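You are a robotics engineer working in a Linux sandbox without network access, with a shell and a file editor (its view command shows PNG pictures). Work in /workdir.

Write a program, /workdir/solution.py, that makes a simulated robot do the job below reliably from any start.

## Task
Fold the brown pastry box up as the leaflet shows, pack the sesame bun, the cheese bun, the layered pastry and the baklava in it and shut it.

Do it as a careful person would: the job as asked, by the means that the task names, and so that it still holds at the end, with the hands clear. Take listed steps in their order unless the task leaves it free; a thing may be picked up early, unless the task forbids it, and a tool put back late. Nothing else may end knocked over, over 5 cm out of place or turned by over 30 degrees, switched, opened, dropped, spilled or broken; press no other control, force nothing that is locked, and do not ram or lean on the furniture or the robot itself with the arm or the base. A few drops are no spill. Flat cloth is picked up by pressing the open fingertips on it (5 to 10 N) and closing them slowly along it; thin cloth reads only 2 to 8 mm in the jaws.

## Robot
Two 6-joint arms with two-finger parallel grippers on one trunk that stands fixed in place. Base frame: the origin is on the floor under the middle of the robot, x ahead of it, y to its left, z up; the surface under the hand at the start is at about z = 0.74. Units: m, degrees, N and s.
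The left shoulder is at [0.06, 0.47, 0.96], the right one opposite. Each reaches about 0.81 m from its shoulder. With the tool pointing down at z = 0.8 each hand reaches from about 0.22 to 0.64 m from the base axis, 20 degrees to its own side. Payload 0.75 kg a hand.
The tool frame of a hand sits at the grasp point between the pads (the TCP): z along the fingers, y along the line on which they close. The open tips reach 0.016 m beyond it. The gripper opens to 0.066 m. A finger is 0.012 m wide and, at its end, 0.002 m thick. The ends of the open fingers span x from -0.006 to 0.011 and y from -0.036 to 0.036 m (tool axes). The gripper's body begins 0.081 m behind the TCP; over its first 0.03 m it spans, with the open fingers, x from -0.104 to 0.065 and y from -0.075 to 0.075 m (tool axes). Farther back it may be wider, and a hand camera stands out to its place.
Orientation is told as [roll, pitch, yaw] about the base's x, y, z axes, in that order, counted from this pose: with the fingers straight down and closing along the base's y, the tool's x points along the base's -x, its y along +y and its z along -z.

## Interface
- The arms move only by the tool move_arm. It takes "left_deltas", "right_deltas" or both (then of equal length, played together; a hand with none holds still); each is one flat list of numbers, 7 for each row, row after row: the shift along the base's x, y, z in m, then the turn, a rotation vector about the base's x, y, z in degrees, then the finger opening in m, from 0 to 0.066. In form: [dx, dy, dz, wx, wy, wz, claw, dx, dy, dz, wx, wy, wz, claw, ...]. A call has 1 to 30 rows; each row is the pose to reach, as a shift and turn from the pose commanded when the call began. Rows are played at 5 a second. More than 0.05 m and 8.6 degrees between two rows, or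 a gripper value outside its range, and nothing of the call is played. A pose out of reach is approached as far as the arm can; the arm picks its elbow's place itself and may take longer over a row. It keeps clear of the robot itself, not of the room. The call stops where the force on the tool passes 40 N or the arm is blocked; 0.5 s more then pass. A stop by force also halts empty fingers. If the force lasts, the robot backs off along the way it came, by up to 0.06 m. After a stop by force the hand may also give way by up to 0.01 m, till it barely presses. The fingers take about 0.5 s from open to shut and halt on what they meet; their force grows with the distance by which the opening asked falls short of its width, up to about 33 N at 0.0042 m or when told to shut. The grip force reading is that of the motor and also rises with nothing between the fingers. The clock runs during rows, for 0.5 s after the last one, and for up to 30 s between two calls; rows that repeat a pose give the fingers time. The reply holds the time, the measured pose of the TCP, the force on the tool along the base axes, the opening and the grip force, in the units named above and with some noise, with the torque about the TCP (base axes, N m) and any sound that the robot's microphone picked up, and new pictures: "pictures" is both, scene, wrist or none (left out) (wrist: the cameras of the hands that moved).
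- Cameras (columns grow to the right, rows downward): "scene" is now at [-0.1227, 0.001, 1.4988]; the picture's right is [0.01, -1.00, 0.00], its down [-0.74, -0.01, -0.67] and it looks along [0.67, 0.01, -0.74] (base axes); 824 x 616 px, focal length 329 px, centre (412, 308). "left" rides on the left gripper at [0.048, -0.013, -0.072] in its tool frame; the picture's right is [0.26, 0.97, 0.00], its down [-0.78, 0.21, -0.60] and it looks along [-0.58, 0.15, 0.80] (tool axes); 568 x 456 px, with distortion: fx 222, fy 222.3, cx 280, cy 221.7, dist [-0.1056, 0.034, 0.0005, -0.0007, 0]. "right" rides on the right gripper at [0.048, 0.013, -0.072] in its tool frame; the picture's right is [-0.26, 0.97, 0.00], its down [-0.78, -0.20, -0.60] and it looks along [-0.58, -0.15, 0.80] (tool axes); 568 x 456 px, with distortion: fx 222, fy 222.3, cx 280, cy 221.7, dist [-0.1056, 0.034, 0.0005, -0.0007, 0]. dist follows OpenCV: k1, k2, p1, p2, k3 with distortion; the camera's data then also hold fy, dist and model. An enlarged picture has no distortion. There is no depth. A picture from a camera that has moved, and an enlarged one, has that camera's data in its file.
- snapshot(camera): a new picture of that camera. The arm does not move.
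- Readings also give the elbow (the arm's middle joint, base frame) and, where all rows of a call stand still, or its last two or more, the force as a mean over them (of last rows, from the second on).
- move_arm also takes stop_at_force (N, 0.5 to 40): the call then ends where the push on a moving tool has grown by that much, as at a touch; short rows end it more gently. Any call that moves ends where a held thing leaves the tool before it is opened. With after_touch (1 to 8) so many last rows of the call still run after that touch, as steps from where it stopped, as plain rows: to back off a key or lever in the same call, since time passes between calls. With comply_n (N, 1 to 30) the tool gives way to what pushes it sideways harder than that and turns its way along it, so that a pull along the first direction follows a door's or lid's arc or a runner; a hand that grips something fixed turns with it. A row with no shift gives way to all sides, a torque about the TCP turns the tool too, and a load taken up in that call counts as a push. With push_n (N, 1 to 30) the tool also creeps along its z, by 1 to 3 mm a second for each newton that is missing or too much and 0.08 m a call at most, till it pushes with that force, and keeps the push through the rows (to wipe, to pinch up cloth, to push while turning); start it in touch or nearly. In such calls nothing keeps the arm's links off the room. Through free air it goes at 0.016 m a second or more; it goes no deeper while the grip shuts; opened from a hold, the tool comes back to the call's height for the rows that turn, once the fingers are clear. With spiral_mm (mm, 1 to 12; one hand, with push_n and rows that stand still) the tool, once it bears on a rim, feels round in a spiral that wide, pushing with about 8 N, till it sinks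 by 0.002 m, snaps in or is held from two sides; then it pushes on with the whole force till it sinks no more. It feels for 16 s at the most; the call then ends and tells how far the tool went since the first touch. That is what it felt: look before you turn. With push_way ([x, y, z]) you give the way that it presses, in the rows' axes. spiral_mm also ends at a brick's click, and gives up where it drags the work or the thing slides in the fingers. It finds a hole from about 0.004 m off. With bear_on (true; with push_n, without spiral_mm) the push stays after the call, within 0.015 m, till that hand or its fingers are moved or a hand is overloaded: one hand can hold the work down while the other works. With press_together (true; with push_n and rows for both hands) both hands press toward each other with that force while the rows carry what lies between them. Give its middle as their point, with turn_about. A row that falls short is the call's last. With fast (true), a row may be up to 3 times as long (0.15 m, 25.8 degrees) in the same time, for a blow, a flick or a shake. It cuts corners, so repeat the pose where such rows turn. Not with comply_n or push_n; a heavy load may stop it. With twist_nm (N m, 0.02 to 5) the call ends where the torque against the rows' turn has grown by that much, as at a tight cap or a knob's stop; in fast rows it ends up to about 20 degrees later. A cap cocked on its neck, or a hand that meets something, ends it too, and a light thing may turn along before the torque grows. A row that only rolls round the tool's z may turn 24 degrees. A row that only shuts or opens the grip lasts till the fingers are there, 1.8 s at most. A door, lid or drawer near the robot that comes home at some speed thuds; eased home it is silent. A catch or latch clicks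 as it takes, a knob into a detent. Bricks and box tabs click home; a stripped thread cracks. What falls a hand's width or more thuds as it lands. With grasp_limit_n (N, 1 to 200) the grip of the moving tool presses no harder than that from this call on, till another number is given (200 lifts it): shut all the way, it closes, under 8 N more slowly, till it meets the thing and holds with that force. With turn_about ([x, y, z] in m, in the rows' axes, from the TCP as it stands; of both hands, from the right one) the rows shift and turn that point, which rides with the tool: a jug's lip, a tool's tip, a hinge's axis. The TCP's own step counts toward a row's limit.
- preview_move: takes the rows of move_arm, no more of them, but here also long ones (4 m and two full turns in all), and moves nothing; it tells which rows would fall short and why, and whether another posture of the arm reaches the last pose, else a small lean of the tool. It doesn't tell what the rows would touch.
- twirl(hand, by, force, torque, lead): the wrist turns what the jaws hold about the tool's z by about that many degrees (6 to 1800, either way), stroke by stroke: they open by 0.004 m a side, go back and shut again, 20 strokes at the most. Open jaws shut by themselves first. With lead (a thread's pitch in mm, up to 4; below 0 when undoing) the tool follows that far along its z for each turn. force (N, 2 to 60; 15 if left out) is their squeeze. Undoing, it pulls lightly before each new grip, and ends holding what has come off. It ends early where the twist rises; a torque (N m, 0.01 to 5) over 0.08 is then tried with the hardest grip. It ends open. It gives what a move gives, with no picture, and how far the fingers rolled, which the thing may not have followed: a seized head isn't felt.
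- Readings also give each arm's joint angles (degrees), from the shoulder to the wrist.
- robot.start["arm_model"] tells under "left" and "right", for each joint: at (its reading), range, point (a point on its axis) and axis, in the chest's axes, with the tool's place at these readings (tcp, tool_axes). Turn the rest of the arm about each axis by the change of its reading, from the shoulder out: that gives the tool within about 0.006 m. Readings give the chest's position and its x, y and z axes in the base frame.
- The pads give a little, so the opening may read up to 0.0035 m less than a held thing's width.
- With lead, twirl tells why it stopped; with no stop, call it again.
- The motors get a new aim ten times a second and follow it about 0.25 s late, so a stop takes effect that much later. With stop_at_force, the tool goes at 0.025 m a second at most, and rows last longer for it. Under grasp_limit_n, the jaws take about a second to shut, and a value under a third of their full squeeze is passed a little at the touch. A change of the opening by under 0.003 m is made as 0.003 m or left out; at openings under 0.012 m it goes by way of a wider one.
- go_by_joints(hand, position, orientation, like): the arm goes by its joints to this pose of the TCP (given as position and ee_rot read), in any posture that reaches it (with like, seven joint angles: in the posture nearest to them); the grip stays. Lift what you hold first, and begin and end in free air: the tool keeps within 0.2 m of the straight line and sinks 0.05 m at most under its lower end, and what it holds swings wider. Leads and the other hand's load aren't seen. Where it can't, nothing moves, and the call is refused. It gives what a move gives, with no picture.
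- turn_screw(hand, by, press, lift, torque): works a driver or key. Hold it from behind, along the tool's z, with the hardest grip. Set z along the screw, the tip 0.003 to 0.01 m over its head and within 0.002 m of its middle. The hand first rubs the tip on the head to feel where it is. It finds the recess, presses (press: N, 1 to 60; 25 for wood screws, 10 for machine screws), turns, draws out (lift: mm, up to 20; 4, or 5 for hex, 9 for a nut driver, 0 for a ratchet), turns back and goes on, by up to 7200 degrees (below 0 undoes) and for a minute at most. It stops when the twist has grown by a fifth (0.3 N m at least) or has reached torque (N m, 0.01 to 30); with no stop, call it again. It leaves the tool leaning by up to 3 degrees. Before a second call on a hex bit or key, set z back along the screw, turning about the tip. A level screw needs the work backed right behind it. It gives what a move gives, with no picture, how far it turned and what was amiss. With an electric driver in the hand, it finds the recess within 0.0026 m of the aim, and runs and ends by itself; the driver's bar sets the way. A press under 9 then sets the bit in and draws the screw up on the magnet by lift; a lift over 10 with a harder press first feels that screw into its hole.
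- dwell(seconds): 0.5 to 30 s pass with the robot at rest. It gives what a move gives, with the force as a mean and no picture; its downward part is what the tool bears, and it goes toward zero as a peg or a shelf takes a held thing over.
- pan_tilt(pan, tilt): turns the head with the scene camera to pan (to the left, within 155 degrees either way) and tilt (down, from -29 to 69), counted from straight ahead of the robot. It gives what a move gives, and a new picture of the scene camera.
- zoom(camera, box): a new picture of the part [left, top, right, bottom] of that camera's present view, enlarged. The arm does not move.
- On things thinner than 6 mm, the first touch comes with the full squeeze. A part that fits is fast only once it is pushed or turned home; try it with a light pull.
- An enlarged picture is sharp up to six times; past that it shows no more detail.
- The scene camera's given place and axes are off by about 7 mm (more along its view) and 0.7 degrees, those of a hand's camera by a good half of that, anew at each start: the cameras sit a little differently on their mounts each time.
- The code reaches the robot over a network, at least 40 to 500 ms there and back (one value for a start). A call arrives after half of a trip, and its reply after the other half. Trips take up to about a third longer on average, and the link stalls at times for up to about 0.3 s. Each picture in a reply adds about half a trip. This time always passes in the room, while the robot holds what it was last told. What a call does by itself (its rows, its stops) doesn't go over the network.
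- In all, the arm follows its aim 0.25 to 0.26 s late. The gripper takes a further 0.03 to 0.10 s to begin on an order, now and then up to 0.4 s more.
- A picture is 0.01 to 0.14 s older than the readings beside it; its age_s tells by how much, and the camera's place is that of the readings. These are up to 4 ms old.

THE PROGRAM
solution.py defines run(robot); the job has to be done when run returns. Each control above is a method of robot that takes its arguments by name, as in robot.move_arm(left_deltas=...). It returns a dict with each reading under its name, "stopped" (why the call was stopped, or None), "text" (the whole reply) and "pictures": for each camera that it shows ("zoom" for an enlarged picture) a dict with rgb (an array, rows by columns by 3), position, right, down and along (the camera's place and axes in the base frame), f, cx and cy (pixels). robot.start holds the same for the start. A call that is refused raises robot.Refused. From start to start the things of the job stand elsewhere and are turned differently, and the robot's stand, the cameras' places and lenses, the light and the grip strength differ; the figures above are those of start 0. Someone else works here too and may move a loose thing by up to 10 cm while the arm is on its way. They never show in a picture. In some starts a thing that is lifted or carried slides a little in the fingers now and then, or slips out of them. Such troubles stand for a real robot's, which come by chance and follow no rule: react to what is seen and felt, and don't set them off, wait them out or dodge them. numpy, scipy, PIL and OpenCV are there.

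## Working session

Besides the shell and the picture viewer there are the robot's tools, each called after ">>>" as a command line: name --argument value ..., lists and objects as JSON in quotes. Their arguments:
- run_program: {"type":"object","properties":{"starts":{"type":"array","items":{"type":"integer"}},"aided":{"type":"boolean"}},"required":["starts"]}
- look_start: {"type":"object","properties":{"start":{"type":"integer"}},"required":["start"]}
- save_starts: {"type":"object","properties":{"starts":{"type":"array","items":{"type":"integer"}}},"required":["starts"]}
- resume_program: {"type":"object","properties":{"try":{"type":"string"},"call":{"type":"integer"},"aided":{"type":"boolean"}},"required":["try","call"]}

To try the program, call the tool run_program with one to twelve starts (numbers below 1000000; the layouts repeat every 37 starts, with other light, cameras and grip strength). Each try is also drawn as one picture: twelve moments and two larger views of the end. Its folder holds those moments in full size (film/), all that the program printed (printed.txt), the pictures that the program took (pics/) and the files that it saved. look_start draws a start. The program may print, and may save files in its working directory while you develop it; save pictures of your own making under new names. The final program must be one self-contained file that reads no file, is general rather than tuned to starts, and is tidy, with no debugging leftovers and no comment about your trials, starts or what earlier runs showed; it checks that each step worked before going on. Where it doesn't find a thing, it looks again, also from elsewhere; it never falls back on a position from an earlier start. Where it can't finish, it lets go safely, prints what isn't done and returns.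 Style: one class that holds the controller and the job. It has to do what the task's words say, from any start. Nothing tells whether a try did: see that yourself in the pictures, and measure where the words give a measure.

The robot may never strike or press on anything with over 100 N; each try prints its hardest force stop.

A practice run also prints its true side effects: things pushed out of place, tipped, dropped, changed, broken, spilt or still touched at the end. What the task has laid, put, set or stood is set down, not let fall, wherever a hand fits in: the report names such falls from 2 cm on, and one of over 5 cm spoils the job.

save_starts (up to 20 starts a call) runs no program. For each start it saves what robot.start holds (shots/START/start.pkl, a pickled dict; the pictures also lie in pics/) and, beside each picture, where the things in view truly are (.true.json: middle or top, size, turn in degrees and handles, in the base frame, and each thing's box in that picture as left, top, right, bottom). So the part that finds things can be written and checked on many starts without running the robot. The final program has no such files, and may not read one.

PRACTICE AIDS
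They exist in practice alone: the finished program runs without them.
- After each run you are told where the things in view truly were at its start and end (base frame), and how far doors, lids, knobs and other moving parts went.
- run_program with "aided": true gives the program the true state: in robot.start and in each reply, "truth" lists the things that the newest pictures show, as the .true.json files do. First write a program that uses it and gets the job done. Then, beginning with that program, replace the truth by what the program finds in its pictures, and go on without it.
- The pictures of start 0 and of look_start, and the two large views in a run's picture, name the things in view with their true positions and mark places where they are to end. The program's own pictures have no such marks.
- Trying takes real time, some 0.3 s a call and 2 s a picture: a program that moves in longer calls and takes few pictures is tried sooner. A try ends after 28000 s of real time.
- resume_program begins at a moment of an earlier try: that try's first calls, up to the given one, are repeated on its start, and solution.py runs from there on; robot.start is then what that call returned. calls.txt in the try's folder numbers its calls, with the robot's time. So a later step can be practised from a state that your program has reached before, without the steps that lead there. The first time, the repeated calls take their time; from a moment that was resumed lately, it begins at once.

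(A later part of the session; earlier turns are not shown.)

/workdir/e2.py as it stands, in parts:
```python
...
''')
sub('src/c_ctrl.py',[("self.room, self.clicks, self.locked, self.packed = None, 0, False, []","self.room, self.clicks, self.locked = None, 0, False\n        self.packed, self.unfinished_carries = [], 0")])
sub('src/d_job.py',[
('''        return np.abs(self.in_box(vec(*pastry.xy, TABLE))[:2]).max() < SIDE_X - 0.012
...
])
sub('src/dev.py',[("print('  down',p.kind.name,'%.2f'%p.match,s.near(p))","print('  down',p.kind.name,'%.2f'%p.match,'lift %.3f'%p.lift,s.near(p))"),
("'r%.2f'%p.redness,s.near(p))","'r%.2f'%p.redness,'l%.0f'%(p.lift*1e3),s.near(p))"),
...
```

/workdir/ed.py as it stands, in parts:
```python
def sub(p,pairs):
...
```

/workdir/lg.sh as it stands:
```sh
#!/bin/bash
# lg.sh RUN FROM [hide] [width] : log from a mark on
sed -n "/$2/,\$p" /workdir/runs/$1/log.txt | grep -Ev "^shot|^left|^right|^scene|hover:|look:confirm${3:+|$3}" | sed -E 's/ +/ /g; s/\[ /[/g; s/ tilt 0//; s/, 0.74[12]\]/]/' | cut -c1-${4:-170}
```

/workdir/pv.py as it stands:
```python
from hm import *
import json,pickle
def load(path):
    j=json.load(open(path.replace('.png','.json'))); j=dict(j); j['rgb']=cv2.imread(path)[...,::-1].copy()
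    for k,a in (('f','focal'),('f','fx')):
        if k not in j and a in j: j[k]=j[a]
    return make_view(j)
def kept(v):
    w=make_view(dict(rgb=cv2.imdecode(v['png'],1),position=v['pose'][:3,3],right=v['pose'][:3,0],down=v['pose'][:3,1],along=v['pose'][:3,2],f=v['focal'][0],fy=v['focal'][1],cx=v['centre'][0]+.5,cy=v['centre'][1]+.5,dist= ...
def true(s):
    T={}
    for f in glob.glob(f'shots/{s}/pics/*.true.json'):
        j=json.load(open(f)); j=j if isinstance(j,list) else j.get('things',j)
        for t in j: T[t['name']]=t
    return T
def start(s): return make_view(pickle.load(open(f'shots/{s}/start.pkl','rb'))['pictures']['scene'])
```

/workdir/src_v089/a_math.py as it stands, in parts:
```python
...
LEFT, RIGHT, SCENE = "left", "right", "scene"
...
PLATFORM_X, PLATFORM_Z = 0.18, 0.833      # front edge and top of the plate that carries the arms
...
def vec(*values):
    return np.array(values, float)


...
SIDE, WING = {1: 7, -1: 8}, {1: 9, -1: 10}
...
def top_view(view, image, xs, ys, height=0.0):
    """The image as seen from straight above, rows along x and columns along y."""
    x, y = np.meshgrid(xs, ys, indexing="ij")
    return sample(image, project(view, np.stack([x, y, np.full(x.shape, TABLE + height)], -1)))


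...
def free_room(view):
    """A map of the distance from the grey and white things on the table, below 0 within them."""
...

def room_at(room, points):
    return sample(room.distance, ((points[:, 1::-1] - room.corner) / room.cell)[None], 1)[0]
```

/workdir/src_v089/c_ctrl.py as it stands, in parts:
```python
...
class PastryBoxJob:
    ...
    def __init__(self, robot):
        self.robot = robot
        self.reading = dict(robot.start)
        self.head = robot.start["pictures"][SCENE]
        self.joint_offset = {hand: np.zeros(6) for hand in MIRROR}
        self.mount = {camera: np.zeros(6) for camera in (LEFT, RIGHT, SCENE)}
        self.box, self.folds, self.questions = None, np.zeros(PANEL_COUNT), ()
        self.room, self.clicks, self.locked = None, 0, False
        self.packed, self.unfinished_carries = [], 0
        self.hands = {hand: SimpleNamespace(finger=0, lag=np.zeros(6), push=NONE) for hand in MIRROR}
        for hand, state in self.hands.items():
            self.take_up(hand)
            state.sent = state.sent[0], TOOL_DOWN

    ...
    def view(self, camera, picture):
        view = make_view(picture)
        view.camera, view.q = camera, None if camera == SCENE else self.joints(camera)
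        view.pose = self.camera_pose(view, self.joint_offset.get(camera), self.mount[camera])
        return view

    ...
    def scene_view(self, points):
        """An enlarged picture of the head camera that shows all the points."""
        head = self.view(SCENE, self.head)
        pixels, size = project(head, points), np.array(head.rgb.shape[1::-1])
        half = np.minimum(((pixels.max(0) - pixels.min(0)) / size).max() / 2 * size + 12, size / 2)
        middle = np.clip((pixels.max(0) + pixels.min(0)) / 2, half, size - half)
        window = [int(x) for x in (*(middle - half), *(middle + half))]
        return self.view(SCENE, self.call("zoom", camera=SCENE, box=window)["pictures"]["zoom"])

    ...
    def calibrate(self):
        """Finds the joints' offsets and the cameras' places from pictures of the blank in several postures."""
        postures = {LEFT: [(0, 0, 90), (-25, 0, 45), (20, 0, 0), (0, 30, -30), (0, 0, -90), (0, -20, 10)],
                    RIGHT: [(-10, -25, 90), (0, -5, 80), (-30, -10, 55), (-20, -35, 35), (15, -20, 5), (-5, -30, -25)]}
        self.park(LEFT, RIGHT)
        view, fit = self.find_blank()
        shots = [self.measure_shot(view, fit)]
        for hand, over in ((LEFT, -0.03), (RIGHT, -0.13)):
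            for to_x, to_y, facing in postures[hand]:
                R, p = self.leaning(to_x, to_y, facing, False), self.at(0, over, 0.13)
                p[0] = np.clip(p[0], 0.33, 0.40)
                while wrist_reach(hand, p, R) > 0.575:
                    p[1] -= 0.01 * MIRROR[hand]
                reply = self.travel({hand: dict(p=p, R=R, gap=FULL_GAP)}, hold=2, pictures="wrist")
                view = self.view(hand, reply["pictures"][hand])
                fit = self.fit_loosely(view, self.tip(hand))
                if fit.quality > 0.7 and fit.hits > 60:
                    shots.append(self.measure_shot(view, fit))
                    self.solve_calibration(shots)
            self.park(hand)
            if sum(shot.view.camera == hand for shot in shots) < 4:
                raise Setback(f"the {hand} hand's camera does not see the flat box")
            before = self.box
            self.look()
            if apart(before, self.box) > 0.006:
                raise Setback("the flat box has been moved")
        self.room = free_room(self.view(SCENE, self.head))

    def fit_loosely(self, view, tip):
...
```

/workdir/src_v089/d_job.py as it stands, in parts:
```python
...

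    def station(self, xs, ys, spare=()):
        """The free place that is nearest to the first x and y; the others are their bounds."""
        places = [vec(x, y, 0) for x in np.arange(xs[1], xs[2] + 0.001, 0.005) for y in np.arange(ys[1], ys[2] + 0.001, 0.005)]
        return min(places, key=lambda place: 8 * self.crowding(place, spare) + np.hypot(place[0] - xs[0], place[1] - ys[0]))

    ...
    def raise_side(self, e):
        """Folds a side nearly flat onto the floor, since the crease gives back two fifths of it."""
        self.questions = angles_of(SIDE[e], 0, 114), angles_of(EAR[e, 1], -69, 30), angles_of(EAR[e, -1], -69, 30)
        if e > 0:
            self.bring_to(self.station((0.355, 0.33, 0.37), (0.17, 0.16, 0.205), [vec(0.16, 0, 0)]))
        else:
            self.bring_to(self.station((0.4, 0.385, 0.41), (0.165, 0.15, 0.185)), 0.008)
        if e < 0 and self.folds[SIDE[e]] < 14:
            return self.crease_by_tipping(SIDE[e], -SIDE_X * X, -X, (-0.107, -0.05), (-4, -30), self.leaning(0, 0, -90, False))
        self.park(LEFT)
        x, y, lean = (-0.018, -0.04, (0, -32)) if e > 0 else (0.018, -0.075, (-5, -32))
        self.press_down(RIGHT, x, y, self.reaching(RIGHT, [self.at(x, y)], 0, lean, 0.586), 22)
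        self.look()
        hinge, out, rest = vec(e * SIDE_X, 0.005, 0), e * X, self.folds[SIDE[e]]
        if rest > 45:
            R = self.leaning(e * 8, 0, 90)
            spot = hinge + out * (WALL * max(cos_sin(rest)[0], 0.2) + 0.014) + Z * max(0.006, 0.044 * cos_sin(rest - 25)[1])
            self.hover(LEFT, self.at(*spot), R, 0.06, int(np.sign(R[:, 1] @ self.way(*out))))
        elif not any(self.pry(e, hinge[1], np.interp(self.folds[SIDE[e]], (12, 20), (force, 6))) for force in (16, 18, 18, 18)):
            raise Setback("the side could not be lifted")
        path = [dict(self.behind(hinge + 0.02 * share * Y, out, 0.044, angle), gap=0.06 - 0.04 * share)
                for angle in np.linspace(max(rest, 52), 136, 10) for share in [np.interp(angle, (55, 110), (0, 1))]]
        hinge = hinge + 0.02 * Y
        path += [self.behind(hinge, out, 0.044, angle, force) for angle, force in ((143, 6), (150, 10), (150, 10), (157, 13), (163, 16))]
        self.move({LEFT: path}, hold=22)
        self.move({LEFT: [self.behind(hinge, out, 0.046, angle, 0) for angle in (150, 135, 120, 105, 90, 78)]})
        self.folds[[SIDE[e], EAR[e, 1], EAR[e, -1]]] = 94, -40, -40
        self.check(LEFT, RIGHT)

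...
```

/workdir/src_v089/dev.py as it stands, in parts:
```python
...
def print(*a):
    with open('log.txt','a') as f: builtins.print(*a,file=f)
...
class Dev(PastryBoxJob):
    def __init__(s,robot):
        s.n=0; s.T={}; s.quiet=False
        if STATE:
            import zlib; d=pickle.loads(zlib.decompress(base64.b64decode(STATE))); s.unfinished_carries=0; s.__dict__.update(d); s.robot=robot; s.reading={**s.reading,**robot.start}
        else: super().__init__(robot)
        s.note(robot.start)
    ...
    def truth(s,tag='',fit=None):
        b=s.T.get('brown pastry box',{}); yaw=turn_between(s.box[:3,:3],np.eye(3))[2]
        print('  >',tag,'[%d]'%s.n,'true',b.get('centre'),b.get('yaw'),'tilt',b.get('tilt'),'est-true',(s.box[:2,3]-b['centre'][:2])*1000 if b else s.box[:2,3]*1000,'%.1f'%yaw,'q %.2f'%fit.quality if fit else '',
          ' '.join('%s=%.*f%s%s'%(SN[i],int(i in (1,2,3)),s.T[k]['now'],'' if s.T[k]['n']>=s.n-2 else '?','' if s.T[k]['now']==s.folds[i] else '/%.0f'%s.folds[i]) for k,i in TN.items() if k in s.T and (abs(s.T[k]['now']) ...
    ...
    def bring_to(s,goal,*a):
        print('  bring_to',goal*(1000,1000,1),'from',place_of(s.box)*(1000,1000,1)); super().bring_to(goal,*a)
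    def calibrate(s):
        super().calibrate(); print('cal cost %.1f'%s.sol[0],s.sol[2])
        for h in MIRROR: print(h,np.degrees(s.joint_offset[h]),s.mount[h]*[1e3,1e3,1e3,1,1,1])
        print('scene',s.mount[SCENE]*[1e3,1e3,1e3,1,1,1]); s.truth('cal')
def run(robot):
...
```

```bash
cd /workdir && ./lg.sh 089_start44 's1 call' 'bring_to|pry:|drag:|press_down|SETTLE' 200 | sed -n 1,34p; echo; grep -B7 -A3 STOPPED runs/089_start43/log.txt | sed -E 's/ +/ /g; s/\[ /[/g' | cut -c1-210 | head -30
```

```text
===== s1 call 19 t 71.4
 > look:raise_side [47] true [0.356, 0.173] 1.0 est-true [2. -0.9] 0.7 q 0.98 
 > look:pry [55] true [0.354, 0.174] 3.0 est-true [2. -0.8] 2.0 q 0.96 S+=12/12
[61] raise_side:1283 l B [44.3 21.1 18.5] err [-0.5 -3.9 2.7] F [6.1 -2.1 19.9] g 19.7 q [38 36 96 2 56 128]
[62] raise_side:1284 l B [97.3 23.9 48.1] err [-0.2 -1.1 1.9] F [-3.2 2.4 1.2] g 19.0 q [34 39 82 1 66 125]
 > look:check [65] true [0.354, 0.174] 3.0 est-true [1.7 -1.3] 2.3 q 0.88 S+=93/95 E+f=-43/-43 E+b=-43/-43
[69] grip_wall:1140 l B [83.4 0.1 37.2] err [0.2 0. -2.8] F [1.1 -0.6 3.8] g 2.0 q [39 38 87 -5 57 133]
[70] lead:1152 l B [122.9 -4.1 37.4] err [0.6 3.5 -2.6] F [-4.4 2.5 0.8] g 2.0 q [36 44 76 -4 62 128]
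[71] release_wall:1143 l B [84.4 2.8 38.1] err [1.2 2.8 -1.9] F [-2.4 1.9 0.8] g 26.0 q [36 44 75 -4 62 128]
[79] grip_wall:1140 l B [82.8 50.6 38.3] err [-0.4 0.4 -1.7] F [0.9 0.1 5.6] g 2.0 q [32 39 85 -5 57 -55]
[85] crease_by_tipping:1217 l B [-9.3 51.7 149.6] err [-2. 1.7 -4.6] F [2.2 -4.6 -4.3] g 2.2 q [59 7 131 -82 42 33]
[86] crease_by_tipping:1219 l B [60.4 49.5 96.3] err [1.1 -0.5 0.7] F [-3.4 2.3 1.1] g 2.0 q [40 21 106 -25 39 -34]
[87] crease_by_tipping:1220 r B [-105. -88.6 76.3] err [4. 1.5 1.5] F [2. 4.9 -1.3] g 0.0 q [66 39 83 15 28 141]
[88] crease_by_tipping:1221 l B [85.7 51.9 41.2] err [2.5 1.9 1.2] F [-4.7 3.9 2.1] g 2.1 q [32 38 86 -4 57 -55]
[89] release_wall:1143 l B [85.6 52.1 39.7] err [2.3 2.1 -0.3] F [-4.6 2.4 0.7] g 26.0 q [32 38 85 -4 58 -55]
 > look:check [96] true [0.386, 0.177] 1.0 est-true [2.8 -1.3] 0.2 q 0.89 top=1.3?/0 in=1.0?/0 S+=90?/95 S-=-20?/-25 E+f=-43?/-43 E+b=-43/-43 E-f=1?/-9 E-b=-0/5
[100] grip_wall:1140 l B [83.3 1.7 38.1] err [-0.2 1.6 -1.9] F [-0.1 0.9 5. ] g 2.0 q [36 42 78 -4 61 129]
[101] lead:1152 l B [90.8 -5.1 38.7] err [0.9 0.8 -1.3] F [-5. 4.2 1.1] g 2.0 q [37 44 75 -4 63 129]
[102] release_wall:1143 l B [85.5 0. 39.4] err [2.1 0. -0.6] F [-4.6 3.7 1.1] g 26.0 q [37 44 75 -4 63 129]
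[110] grip_wall:1140 l B [81. 51.5 38.6] err [-2.5 1.4 -1.4] F [-0.8 1.7 1.3] g 2.0 q [33 39 84 -4 58 -56]
[116] crease_by_tipping:1217 l B [-9.2 48.2 149.5] err [-1.9 -1.8 -4.7] F [2.6 -4.8 -5.1] g 2.2 q [60 7 130 -81 42 32]
[117] crease_by_tipping:1219 l B [60.8 48.3 96.8] err [1.4 -1.7 1.2] F [-3. 2.8 1. ] g 2.0 q [40 21 106 -24 39 -34]
[118] crease_by_tipping:1220 r B [-102.4 -89.5 79.9] err [3.5 1.4 5.1] F [2.1 5.6 -2.2] g 0.0 q [66 38 84 15 28 142]
[119] crease_by_tipping:1221 l B [85.1 50.1 42. ] err [1.9 0.1 2. ] F [-3. 2.4 2.7] g 2.1 q [33 38 85 -4 58 -56]
[120] release_wall:1143 l B [84.4 50.6 39.8] err [1.1 0.6 -0.2] F [-3.3 2. 1.4] g 26.0 q [33 39 84 -4 58 -56]
 > look:check [127] true [0.384, 0.171] 0.0 est-true [2.7 -1.4] -0.6 q 0.89 top=1.2?/0 in=1.0?/0 S+=90?/95 S-=-21?/-24 E+f=-43?/-43 E+b=-43/-43 E-f=1?/-8 E-b=-0/4
[131] grip_wall:1140 l B [83. 2.8 35.9] err [-0.5 2.7 -4.1] F [-0.2 -0.5 4.8] g 2.0 q [37 43 78 -4 61 129]
[132] lead:1152 l B [92.4 5.4 38.6] err [0.5 3.9 -1.4] F [-5.3 3.1 0.5] g 2.0 q [36 43 75 -4 62 128]
[133] release_wall:1143 l B [84.2 4.1 38.5] err [0.8 4. -1.5] F [-3.8 3.3 0.9] g 26.0 q [36 44 75 -4 62 128]
[141] grip_wall:1140 l B [81.7 50.7 37.7] err [-1.6 0.7 -2.3] F [0.7 -0.5 5.8] g 2.0 q [33 39 84 -5 58 -55]
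[147] crease_by_tipping:1217 l B [-11.8 47.9 148. ] err [-4.5 -2.1 -6.2] F [2.6 -4.8 -6.8] g 2.2 q [60 7 131 -81 43 33]
[148] crease_by_tipping:1219 l B [57.9 48.2 98. ] err [-1.4 -1.8 2.4] F [-3.5 2.5 0.4] g 2.0 q [40 21 106 -25 40 -34]
[149] crease_by_tipping:1220 r B [-101.5 -92.3 77. ] err [5.2 -1.2 2.2] F [3.2 4.5 -1.3] g 0.0 q [66 39 84 16 28 141]
[150] crease_by_tipping:1221 l B [84.5 51.2 41.9] err [1.3 1.2 1.9] F [-3.6 3.3 2.7] g 2.1 q [33 38 85 -5 57 -55]

[98] press_down:1088 r B [16.1 -73. 4. ] err [-2. 1.9 -0.5] F [-0.3 0.5 25.5] g 0.0 q [55 64 47 22 40 42]
 > look:raise_side [99] true [0.385, 0.194, 0.741] 0.0 tilt 0 est-true [5.7 -1.4] -1.3 q 0.77 bw=2/0 lid=-2?/0 S+=89/94 S-=20/20 W-=1?/0 E+f=-43/-43 E+b=-43/-43 E-f=0/-1 E-b=0/-1
[101] hover:1073 l B [-143.6 5. 21.6] err [1.4 -0. 0.7] F [1.1 -0.9 1.6] g 66.0 q [54 19 126 -13 33 153]
[102] pry:1237 l B [-135.7 5.2 7.1] err [-0.7 0.2 0.2] F [-9.3 2.6 4.7] g 66.0 q [53 22 125 -13 31 151]
[102] pry:1237 r B [16.2 -76.1 4.1] err [-2. 2. -0.4] F [4.3 1. 22.4] g 0.0 q [55 64 47 22 40 42]
[103] pry:1245 l B [-115.5 4.7 32. ] err [0.7 -0.5 -0.3] F [-7. 1.1 -1.3] g 66.0 q [50 19 122 -11 36 147]
[103] pry:1245 r B [16.3 -76.3 4. ] err [-1.9 1.8 -0.5] F [-1.2 -0. 23.1] g 0.0 q [55 64 47 22 40 42]
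STOPPED stopped in row 17 (left hand): the force on the tool passed its limit at 40 N (the readings are from after the stop); the commanded pose is now the measured one []
[104] raise_side:1283 l B [-49.8 19.8 23.8] err [0. 0. 0.] F [-1. 0.2 4.7] g 20.7 q [43 23 118 -9 35 138]
Starting over, as the arm was stopped: stopped in row 17 (left hand): the force on the tool passed its limit at 40 N (the readings are from after the stop); the commanded pose is now the measured one.
[105] let_go:878 l B [-40.2 17.9 56.8] err [3.4 -2. 1.8] F [2.7 -2. -1.2] g 34.8 q [44 18 118 -9 39 137]
--
 bring_to [335. 165. 0.] from [337.3 167.8 -1. ]
SETTLE left [-3.4 0. -1.1]
 > look:confirm_box [203] true [0.333, 0.171, 0.741] 0.0 tilt 0 est-true [4.8 -3.3] -1.1 q 0.90 fw=19.4/19 top=0.2/1 in=0.0/-2 bw=2/0 lid=-2/0 S+=90/90 S-=90/89 W-=1/0 E+f=85/86 E+b=88/88 E-f=85/85 E-b=87/86
[204] hover:1073 l B [1.6 23.4 22.2] err [2.1 -2.7 3. ] F [0.6 -0.5 1.5] g 0.9 q [31 27 116 38 42 87]
[205] press_down:1088 l B [0.4 24.7 5.7] err [1. -1.4 0.5] F [-0.9 1.1 20.8] g 0.6 q [31 30 116 40 40 85]
 > look:hold_floor [206] true [0.333, 0.171, 0.741] 0.0 tilt 0 est-true [4.9 -3.3] -1.1 q 0.92 fw=19.4/19 top=0.2/1 in=0.0?/-2 bw=2/0 lid=-2/0 S+=90/90 S-=90/89 W-=1?/0 E+f=85/86 E+b=88/88 E-f=85/85 E-b=87/86
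[208] hover:1073 r B [-2.3 -214.4 22.1] err [-2.3 -0.9 -0.3] F [-0.9 -0.3 3. ] g 15.0 q [48 34 108 68 23 -11]
STOPPED stopped in row 4 (left hand): the force on the tool passed its limit at 40 N (the readings are from after the stop); the commanded pose is now the measured one []
[209] stand_front_wall_up:1359 r B [8.7 -184.8 40.1] err [0. 0. 0.] F [0. -2.6 5.2] g 58.8 q [48 35 105 65 23 -7]
Starting over, as the arm was stopped: stopped in row 4 (left hand): the force on the tool passed its limit at 40 N (the readings are from after the stop); the commanded pose is now the measured one.
[210] let_go:878 r B [2. -225.5 41.9] err [-5.9 0.7 -5.6] F [2.8 3.6 -2.8] g 65.7 q [47 31 109 62 25 -4]
```

View /workdir/runs/089_start44/film.png

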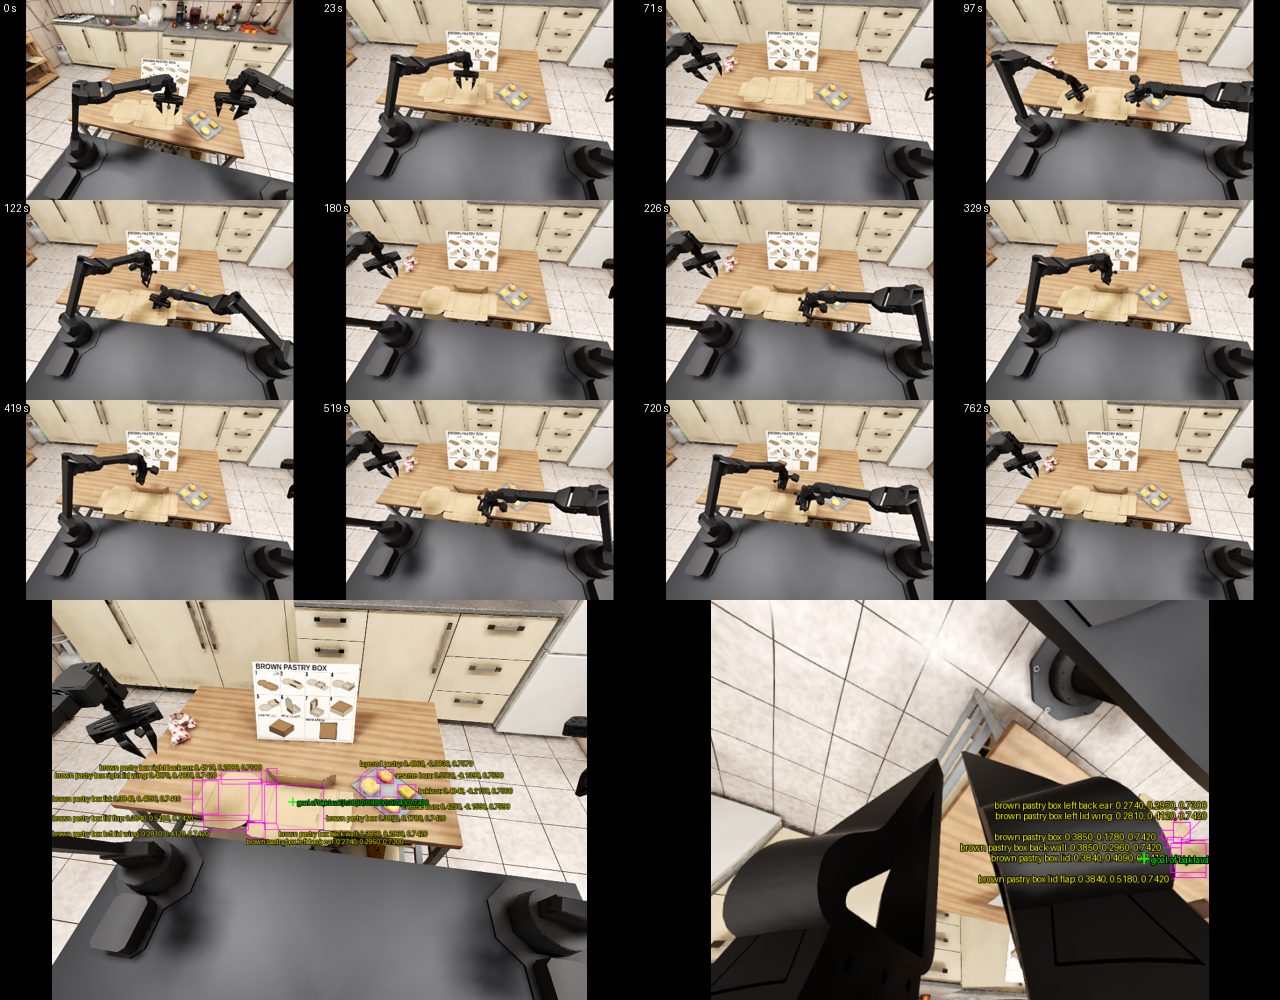

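```bash
cd /workdir && ls shots | tr '\n' ' '; cat > t54.py <<'EOF'
from pv import *
ims=[]
xs,ys=np.arange(.18,.42,.002),np.arange(-.55,.75,.002)
for s in range(20):
    c=[d for d in sorted(glob.glob('runs/08[29]_start*')) if int(d.split('start')[1])%37==s]
    f=sorted(glob.glob(c[-1]+'/pics/*_scene.png'))[-1] if c else None
    v=load(f) if f else start(s)
    im=top_view(v,v.rgb,xs,ys)[::-1,::-1,::-1].copy()
    for x in (.2,.25,.3,.35): cv2.line(im,(0,int((.42-x)/.002)),(14,int((.42-x)/.002)),(0,0,255),1)
    cv2.putText(im,str(s),(16,16),0,.6,(255,0,0),2); ims.append(im)
cv2.imwrite('m.png',np.vstack([np.hstack(ims[i:i+2]) for i in range(0,20,2)]))
EOF
python3 t54.py
```

```text
0 1 10 11 12 13 14 15 16 17 18 19 2 3 4 5 6 7 8 9 
```

View /workdir/m.png

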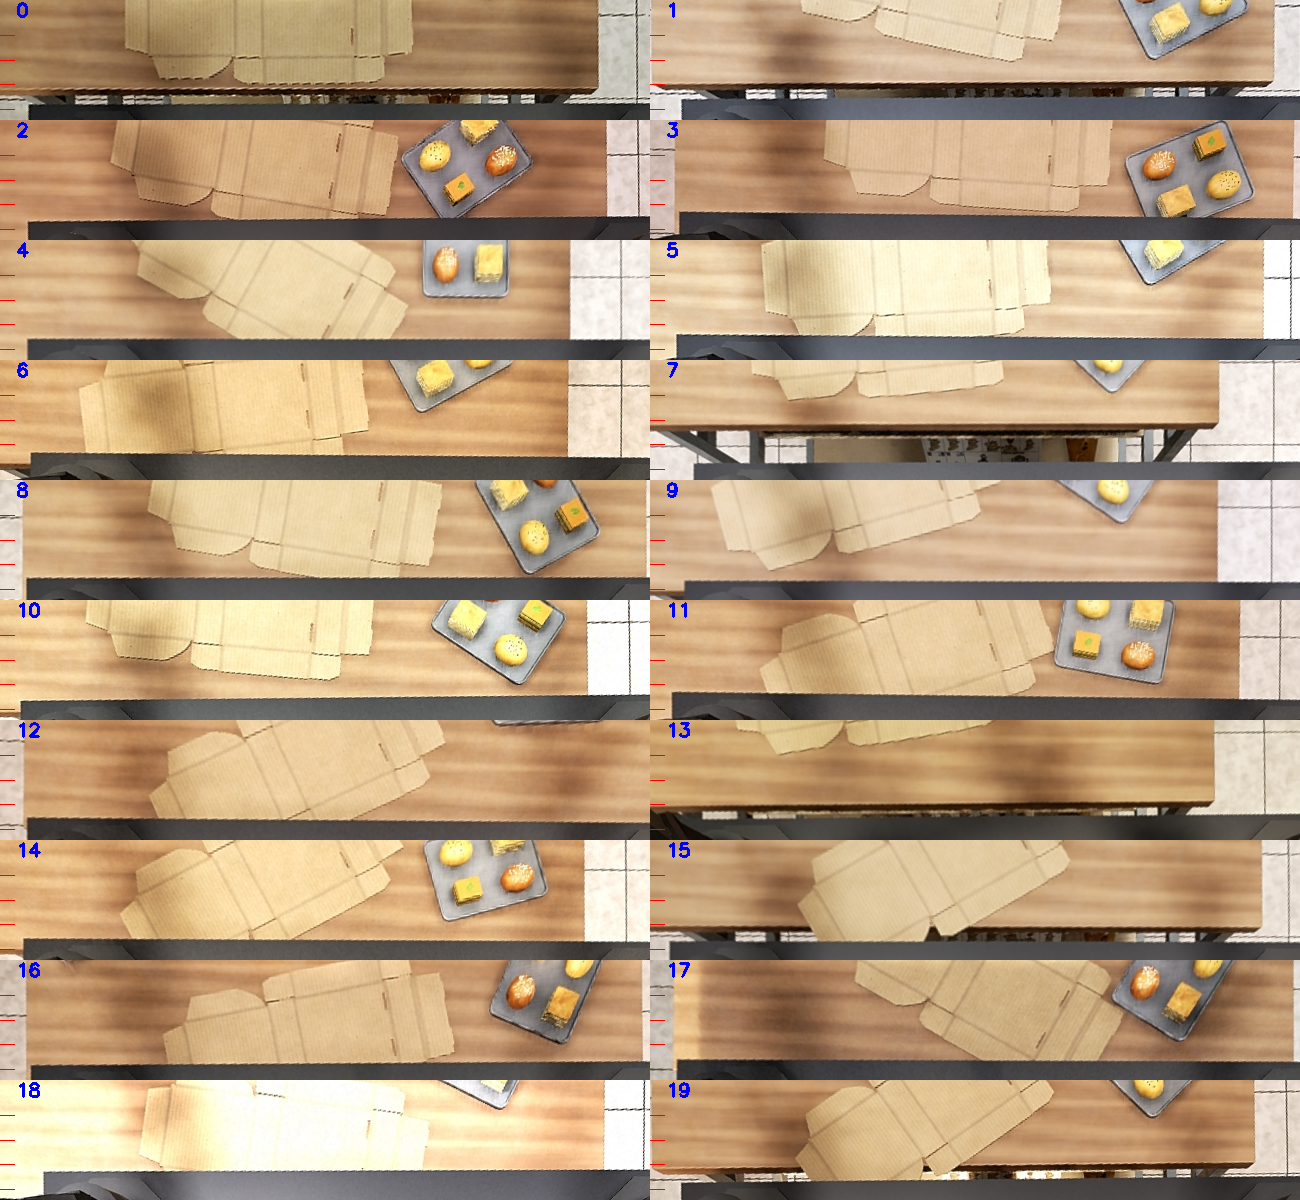

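```bash
cd /workdir && cat > e3.py <<'EOF'
from ed import sub
sub('src/a_math.py',[('''def room_at(room, points):''','''def front_edge(view):
    """The x at which the table ends toward the robot or passes out of sight: there the picture turns dark."""
    xs = np.arange(0.46, PLATFORM_X, -0.002)
    light = np.percentile(top_view(view, view.rgb[..., 0], xs, np.arange(-0.3, 0.6, 0.004)), 30, axis=1)
    return xs[40:][np.argmax(np.r_[light[40:-1] < 0.65 * np.median(light[:40]), True])]


def room_at(room, points):''')])
sub('src/c_ctrl.py',[("        self.room = free_room(self.view(SCENE, self.head))\n","        head = self.view(SCENE, self.head)\n        self.room, self.edge = free_room(head), front_edge(head)\n"),
("self.room, self.clicks, self.locked = None, 0, False","self.room, self.edge, self.clicks, self.locked = None, None, 0, False")])
sub('src/d_job.py',[('''    def station(self, xs, ys, spare=()):
        """The free place that is nearest to the first x and y; the others are their bounds."""
''','''    def station(self, xs, ys, spare=(), inset=0.045):
        """The free place that is nearest to the first x and y, within the bounds that follow and well on the table."""
        xs = np.maximum(xs, self.edge + inset)
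'''),
('''        if e > 0:
            self.bring_to(self.station((0.355, 0.33, 0.37), (0.17, 0.16, 0.205), [vec(0.16, 0, 0)]))
        else:
            self.bring_to(self.station((0.4, 0.385, 0.41), (0.165, 0.15, 0.185)), 0.008)
        if e < 0 and self.folds[SIDE[e]] < 14:
''','''        flat = self.folds[SIDE[e]] < 14
        if e > 0:
            self.bring_to(self.station((0.355, 0.33, 0.37), (0.17, 0.16, 0.205), [vec(0.16, 0, 0)]))
        else:
            self.bring_to(self.station((0.4, 0.385, 0.41), (0.165, 0.15, 0.185), inset=0.135 if flat else 0.045), 0.008)
        if e < 0 and flat:
''')])
sub('src/dev.py',[("s.unfinished_carries=0; s.__dict__","s.unfinished_carries=0; s.edge=.22; s.__dict__"),("s.truth('cal')","s.truth('cal'); print('edge %.3f'%s.edge)")])
EOF
python3 e3.py && cat > t55.py <<'EOF'
from pv import *
for d in sorted(glob.glob('runs/08[29]_start*')):
    print(d[9:],'%.3f'%front_edge(load(sorted(glob.glob(d+'/pics/*_scene.png'))[-1])),end='; ')
print(); print(['%.3f'%front_edge(start(s)) for s in range(20)])
EOF
python3 t55.py; sed -n '/^\[210\]/,/^\[222\]/p' runs/089_start43/log.txt | sed -E 's/ +/ /g; s/\[ /[/g' | cut -c1-200 | head -12; ./lg.sh 089_start51 's1 call' 'pry:|drag:|press_down|SETTLE|wall:|lead:|tipping:|raise_side:' 150 | sed -n 1,22p; cat t48.py | head -30
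```

```text
start41 0.220; start42 0.226; start46 0.216; start53 0.212; start54 0.218; start55 0.236; start56 0.248; start75 0.254; start37 0.240; start39 0.222; start40 0.230; start43 0.230; start44 0.290; start45 0.222; start47 0.224; start48 0.230; start49 0.220; start51 0.218; start52 0.244; start75 0.254; 
['0.254', '0.250', '0.232', '0.226', '0.214', '0.216', '0.228', '0.294', '0.230', '0.218', '0.220', '0.220', '0.218', '0.254', '0.210', '0.254', '0.224', '0.226', '0.222', '0.248']
[210] let_go:878 r B [2. -225.5 41.9] err [-5.9 0.7 -5.6] F [2.8 3.6 -2.8] g 65.7 q [47 31 109 62 25 -4]
SETTLE right [-7.3 0.5 -5.8]
[213] let_go:878 l B [10.2 33.9 38.5] err [3.5 -5.5 5.4] F [2.9 -0.7 -2.5] g 14.7 q [29 25 116 37 43 87]
SETTLE left [2.7 -7.6 6.4]
 > look:take_stock [216] true [0.34, 0.177, 0.741] 1.0 tilt 0 est-true [4.5 -3.4] 0.4 q 0.94 fw=24.2/24 top=0.6/3 in=0.3/-2 bw=2/0 lid=-2/0 S+=90/90 S-=90/89 W-=1/0 E+f=85/86 E+b=88/88 E-f=85/85 E-b=8
 bring_to [335. 165. 0.] from [344.5 173.6 0.4]
SETTLE left [2. 1.5 2.5]
 > look:confirm_box [218] true [0.34, 0.177, 0.741] 1.0 tilt 0 est-true [4.3 -3.5] 0.3 q 0.93 fw=24.2/24 top=0.6/3 in=0.3/-2 bw=2/0 lid=-2/0 S+=90/90 S-=90/89 W-=1/0 E+f=85/86 E+b=88/88 E-f=85/85 E-b=
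[219] hover:1073 l B [-1.8 27.2 16.9] err [-1.9 1.2 -2.3] F [1. 0.5 1.5] g 0.0 q [30 28 117 38 42 87]
[220] press_down:1088 l B [-2.2 26.9 5.4] err [-2.3 0.8 0.3] F [-2. 4.6 28.4] g 0.0 q [30 30 117 40 40 85]
 > look:hold_floor [221] true [0.34, 0.176, 0.741] 1.0 tilt 0 est-true [4.9 -3.2] 0.3 q 0.94 fw=24.1/24 top=0.6/3 in=0.3?/-2 bw=2/0 lid=-2/0 S+=90/90 S-=90/89 W-=1?/0 E+f=85/86 E+b=88/88 E-f=85/85 E-b
[223] hover:1073 r B [0.3 -211.1 31.8] err [0.3 -0.2 -0.6] F [0.1 -0.9 1.2] g 32.7 q [46 35 105 63 26 -8]
===== s1 call 19 t 72.0
 bring_to [355. 170. 0.] from [387.5 143.9 27.7]
 > look:bring_to [32] true [0.384, 0.161] 10.0 est-true [3.7 -1.8] 9.8 q 0.99 
 > look:bring_to [43] true [0.366, 0.172] 6.0 est-true [4.1 -1.9] 5.0 q 0.98 
 > look:bring_to [54] true [0.363, 0.171] 4.0 est-true [3.3 -1.5] 3.7 q 0.97 
 > look:bring_to [65] true [0.36, 0.171] 4.0 est-true [3.9 -1.4] 2.9 q 0.98 
 > look:raise_side [71] true [0.36, 0.171] 4.0 est-true [4. -1.1] 3.0 q 0.98 
 > look:pry [79] true [0.359, 0.172] 4.0 est-true [3.3 -1.7] 3.5 q 0.93 S+=0/1
 > look:pry [87] true [0.358, 0.172] 4.0 est-true [3.5 -1.5] 4.0 q 0.93 S+=9/10
 > look:pry [95] true [0.358, 0.172] 5.0 est-true [3.8 -1.4] 4.0 q 0.90 S+=28/28
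 > look:check [105] true [0.358, 0.171] 5.0 est-true [3.7 -1.6] 4.1 q 0.89 S+=93/95 E+f=-43/-43 E+b=-43/-44
 bring_to [400. 165. 0.] from [361.7 169.4 4.1]
 > look:bring_to [114] true [0.393, 0.166] 1.0 est-true [3.5 -2. ] -0.1 q 0.86 S+=89/95 E+f=-43/-43 E+b=-43/-44
 > look:check [136] true [0.385, 0.167] 0.0 est-true [5.3 -1.9] -1.3 q 0.72 bw=3/0 lid=-1/0 S+=89?/95 S-=20?/19 W-=1/0 E+f=-43?/-43 E+b=-43/-44
 bring_to [400. 165. 0.] from [390.3 165.1 -1.3]
 > look:bring_to [145] true [0.391, 0.168] 0.0 est-true [4.8 -2.6] -0.4 q 0.73 bw=3/0 lid=-1/0 S+=90/95 S-=20/19 W-=1/0 E+f=-43/-43 E+b=-43/-44
 > look:raise_side [150] true [0.391, 0.168] 0.0 est-true [6.4 -2.8] -0.8 q 0.75 bw=3/0 lid=-1?/0 S+=90/95 S-=20/19 W-=1?/0 E+f=-43/-43 E+b=-43/-44
 > look:check [160] true [0.393, 0.166] 0.0 est-true [4.5 -2. ] -1.4 q 0.76 bw=2/0 lid=-2/0 S+=90/95 S-=94/92 W-=1/0 E+f=-43/-43 E+b=-43/-44 E-f=-44/-
===== s2 call 160 t 356.5
 bring_to [395. 175. 0.] from [397.5 164. -1.4]
 > look:fold_ear [165] true [0.393, 0.166] 0.0 est-true [4.6 -0.3] -1.4 q 0.77 bw=2/0 lid=-2?/0 S+=90/95 S-=94/92 W-=1?/0 E+f=-43/-43 E+b=-43?/-44 E-f
[169] fold_ear:1313 l B [93.2 122. 34. ] err [-0.6 -1.7 0.5] F [4.2 -2.2 -1.1] g 18.2 q [25 35 92 -6 51 -81]
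from dry import *
for place in ((.35,.14,0),(.372,.155,0),(.37,.125,2),(.335,.16,-2)):
  for bw,lid in ((40,29),(44,32),(44,42),(44,56),(46,62)):
    b=Dry(place,{**TRAY,BACK:bw,LID:lid,FLAP:-48}); s=''
    try:
      for e in (-1,-1,1,1):
        b.log=[]; b.fold_wing(e); A=np.array([l[2:] for l in b.log if l[1]==LEFT and 'fold_wing' in l[0]])
        s+=' | r%.3f h%.0f J5 %d..%d dq %d rise %.0f'%(A[:,0].max(),A[:,1].min()*1e3,A[:,7].min(),A[:,7].max(),np.abs(np.diff(A[:,3:],axis=0)).max(),b.rise())
    except Setback as x: s+=str(x)
    print(place[:2],bw+lid,s)
```

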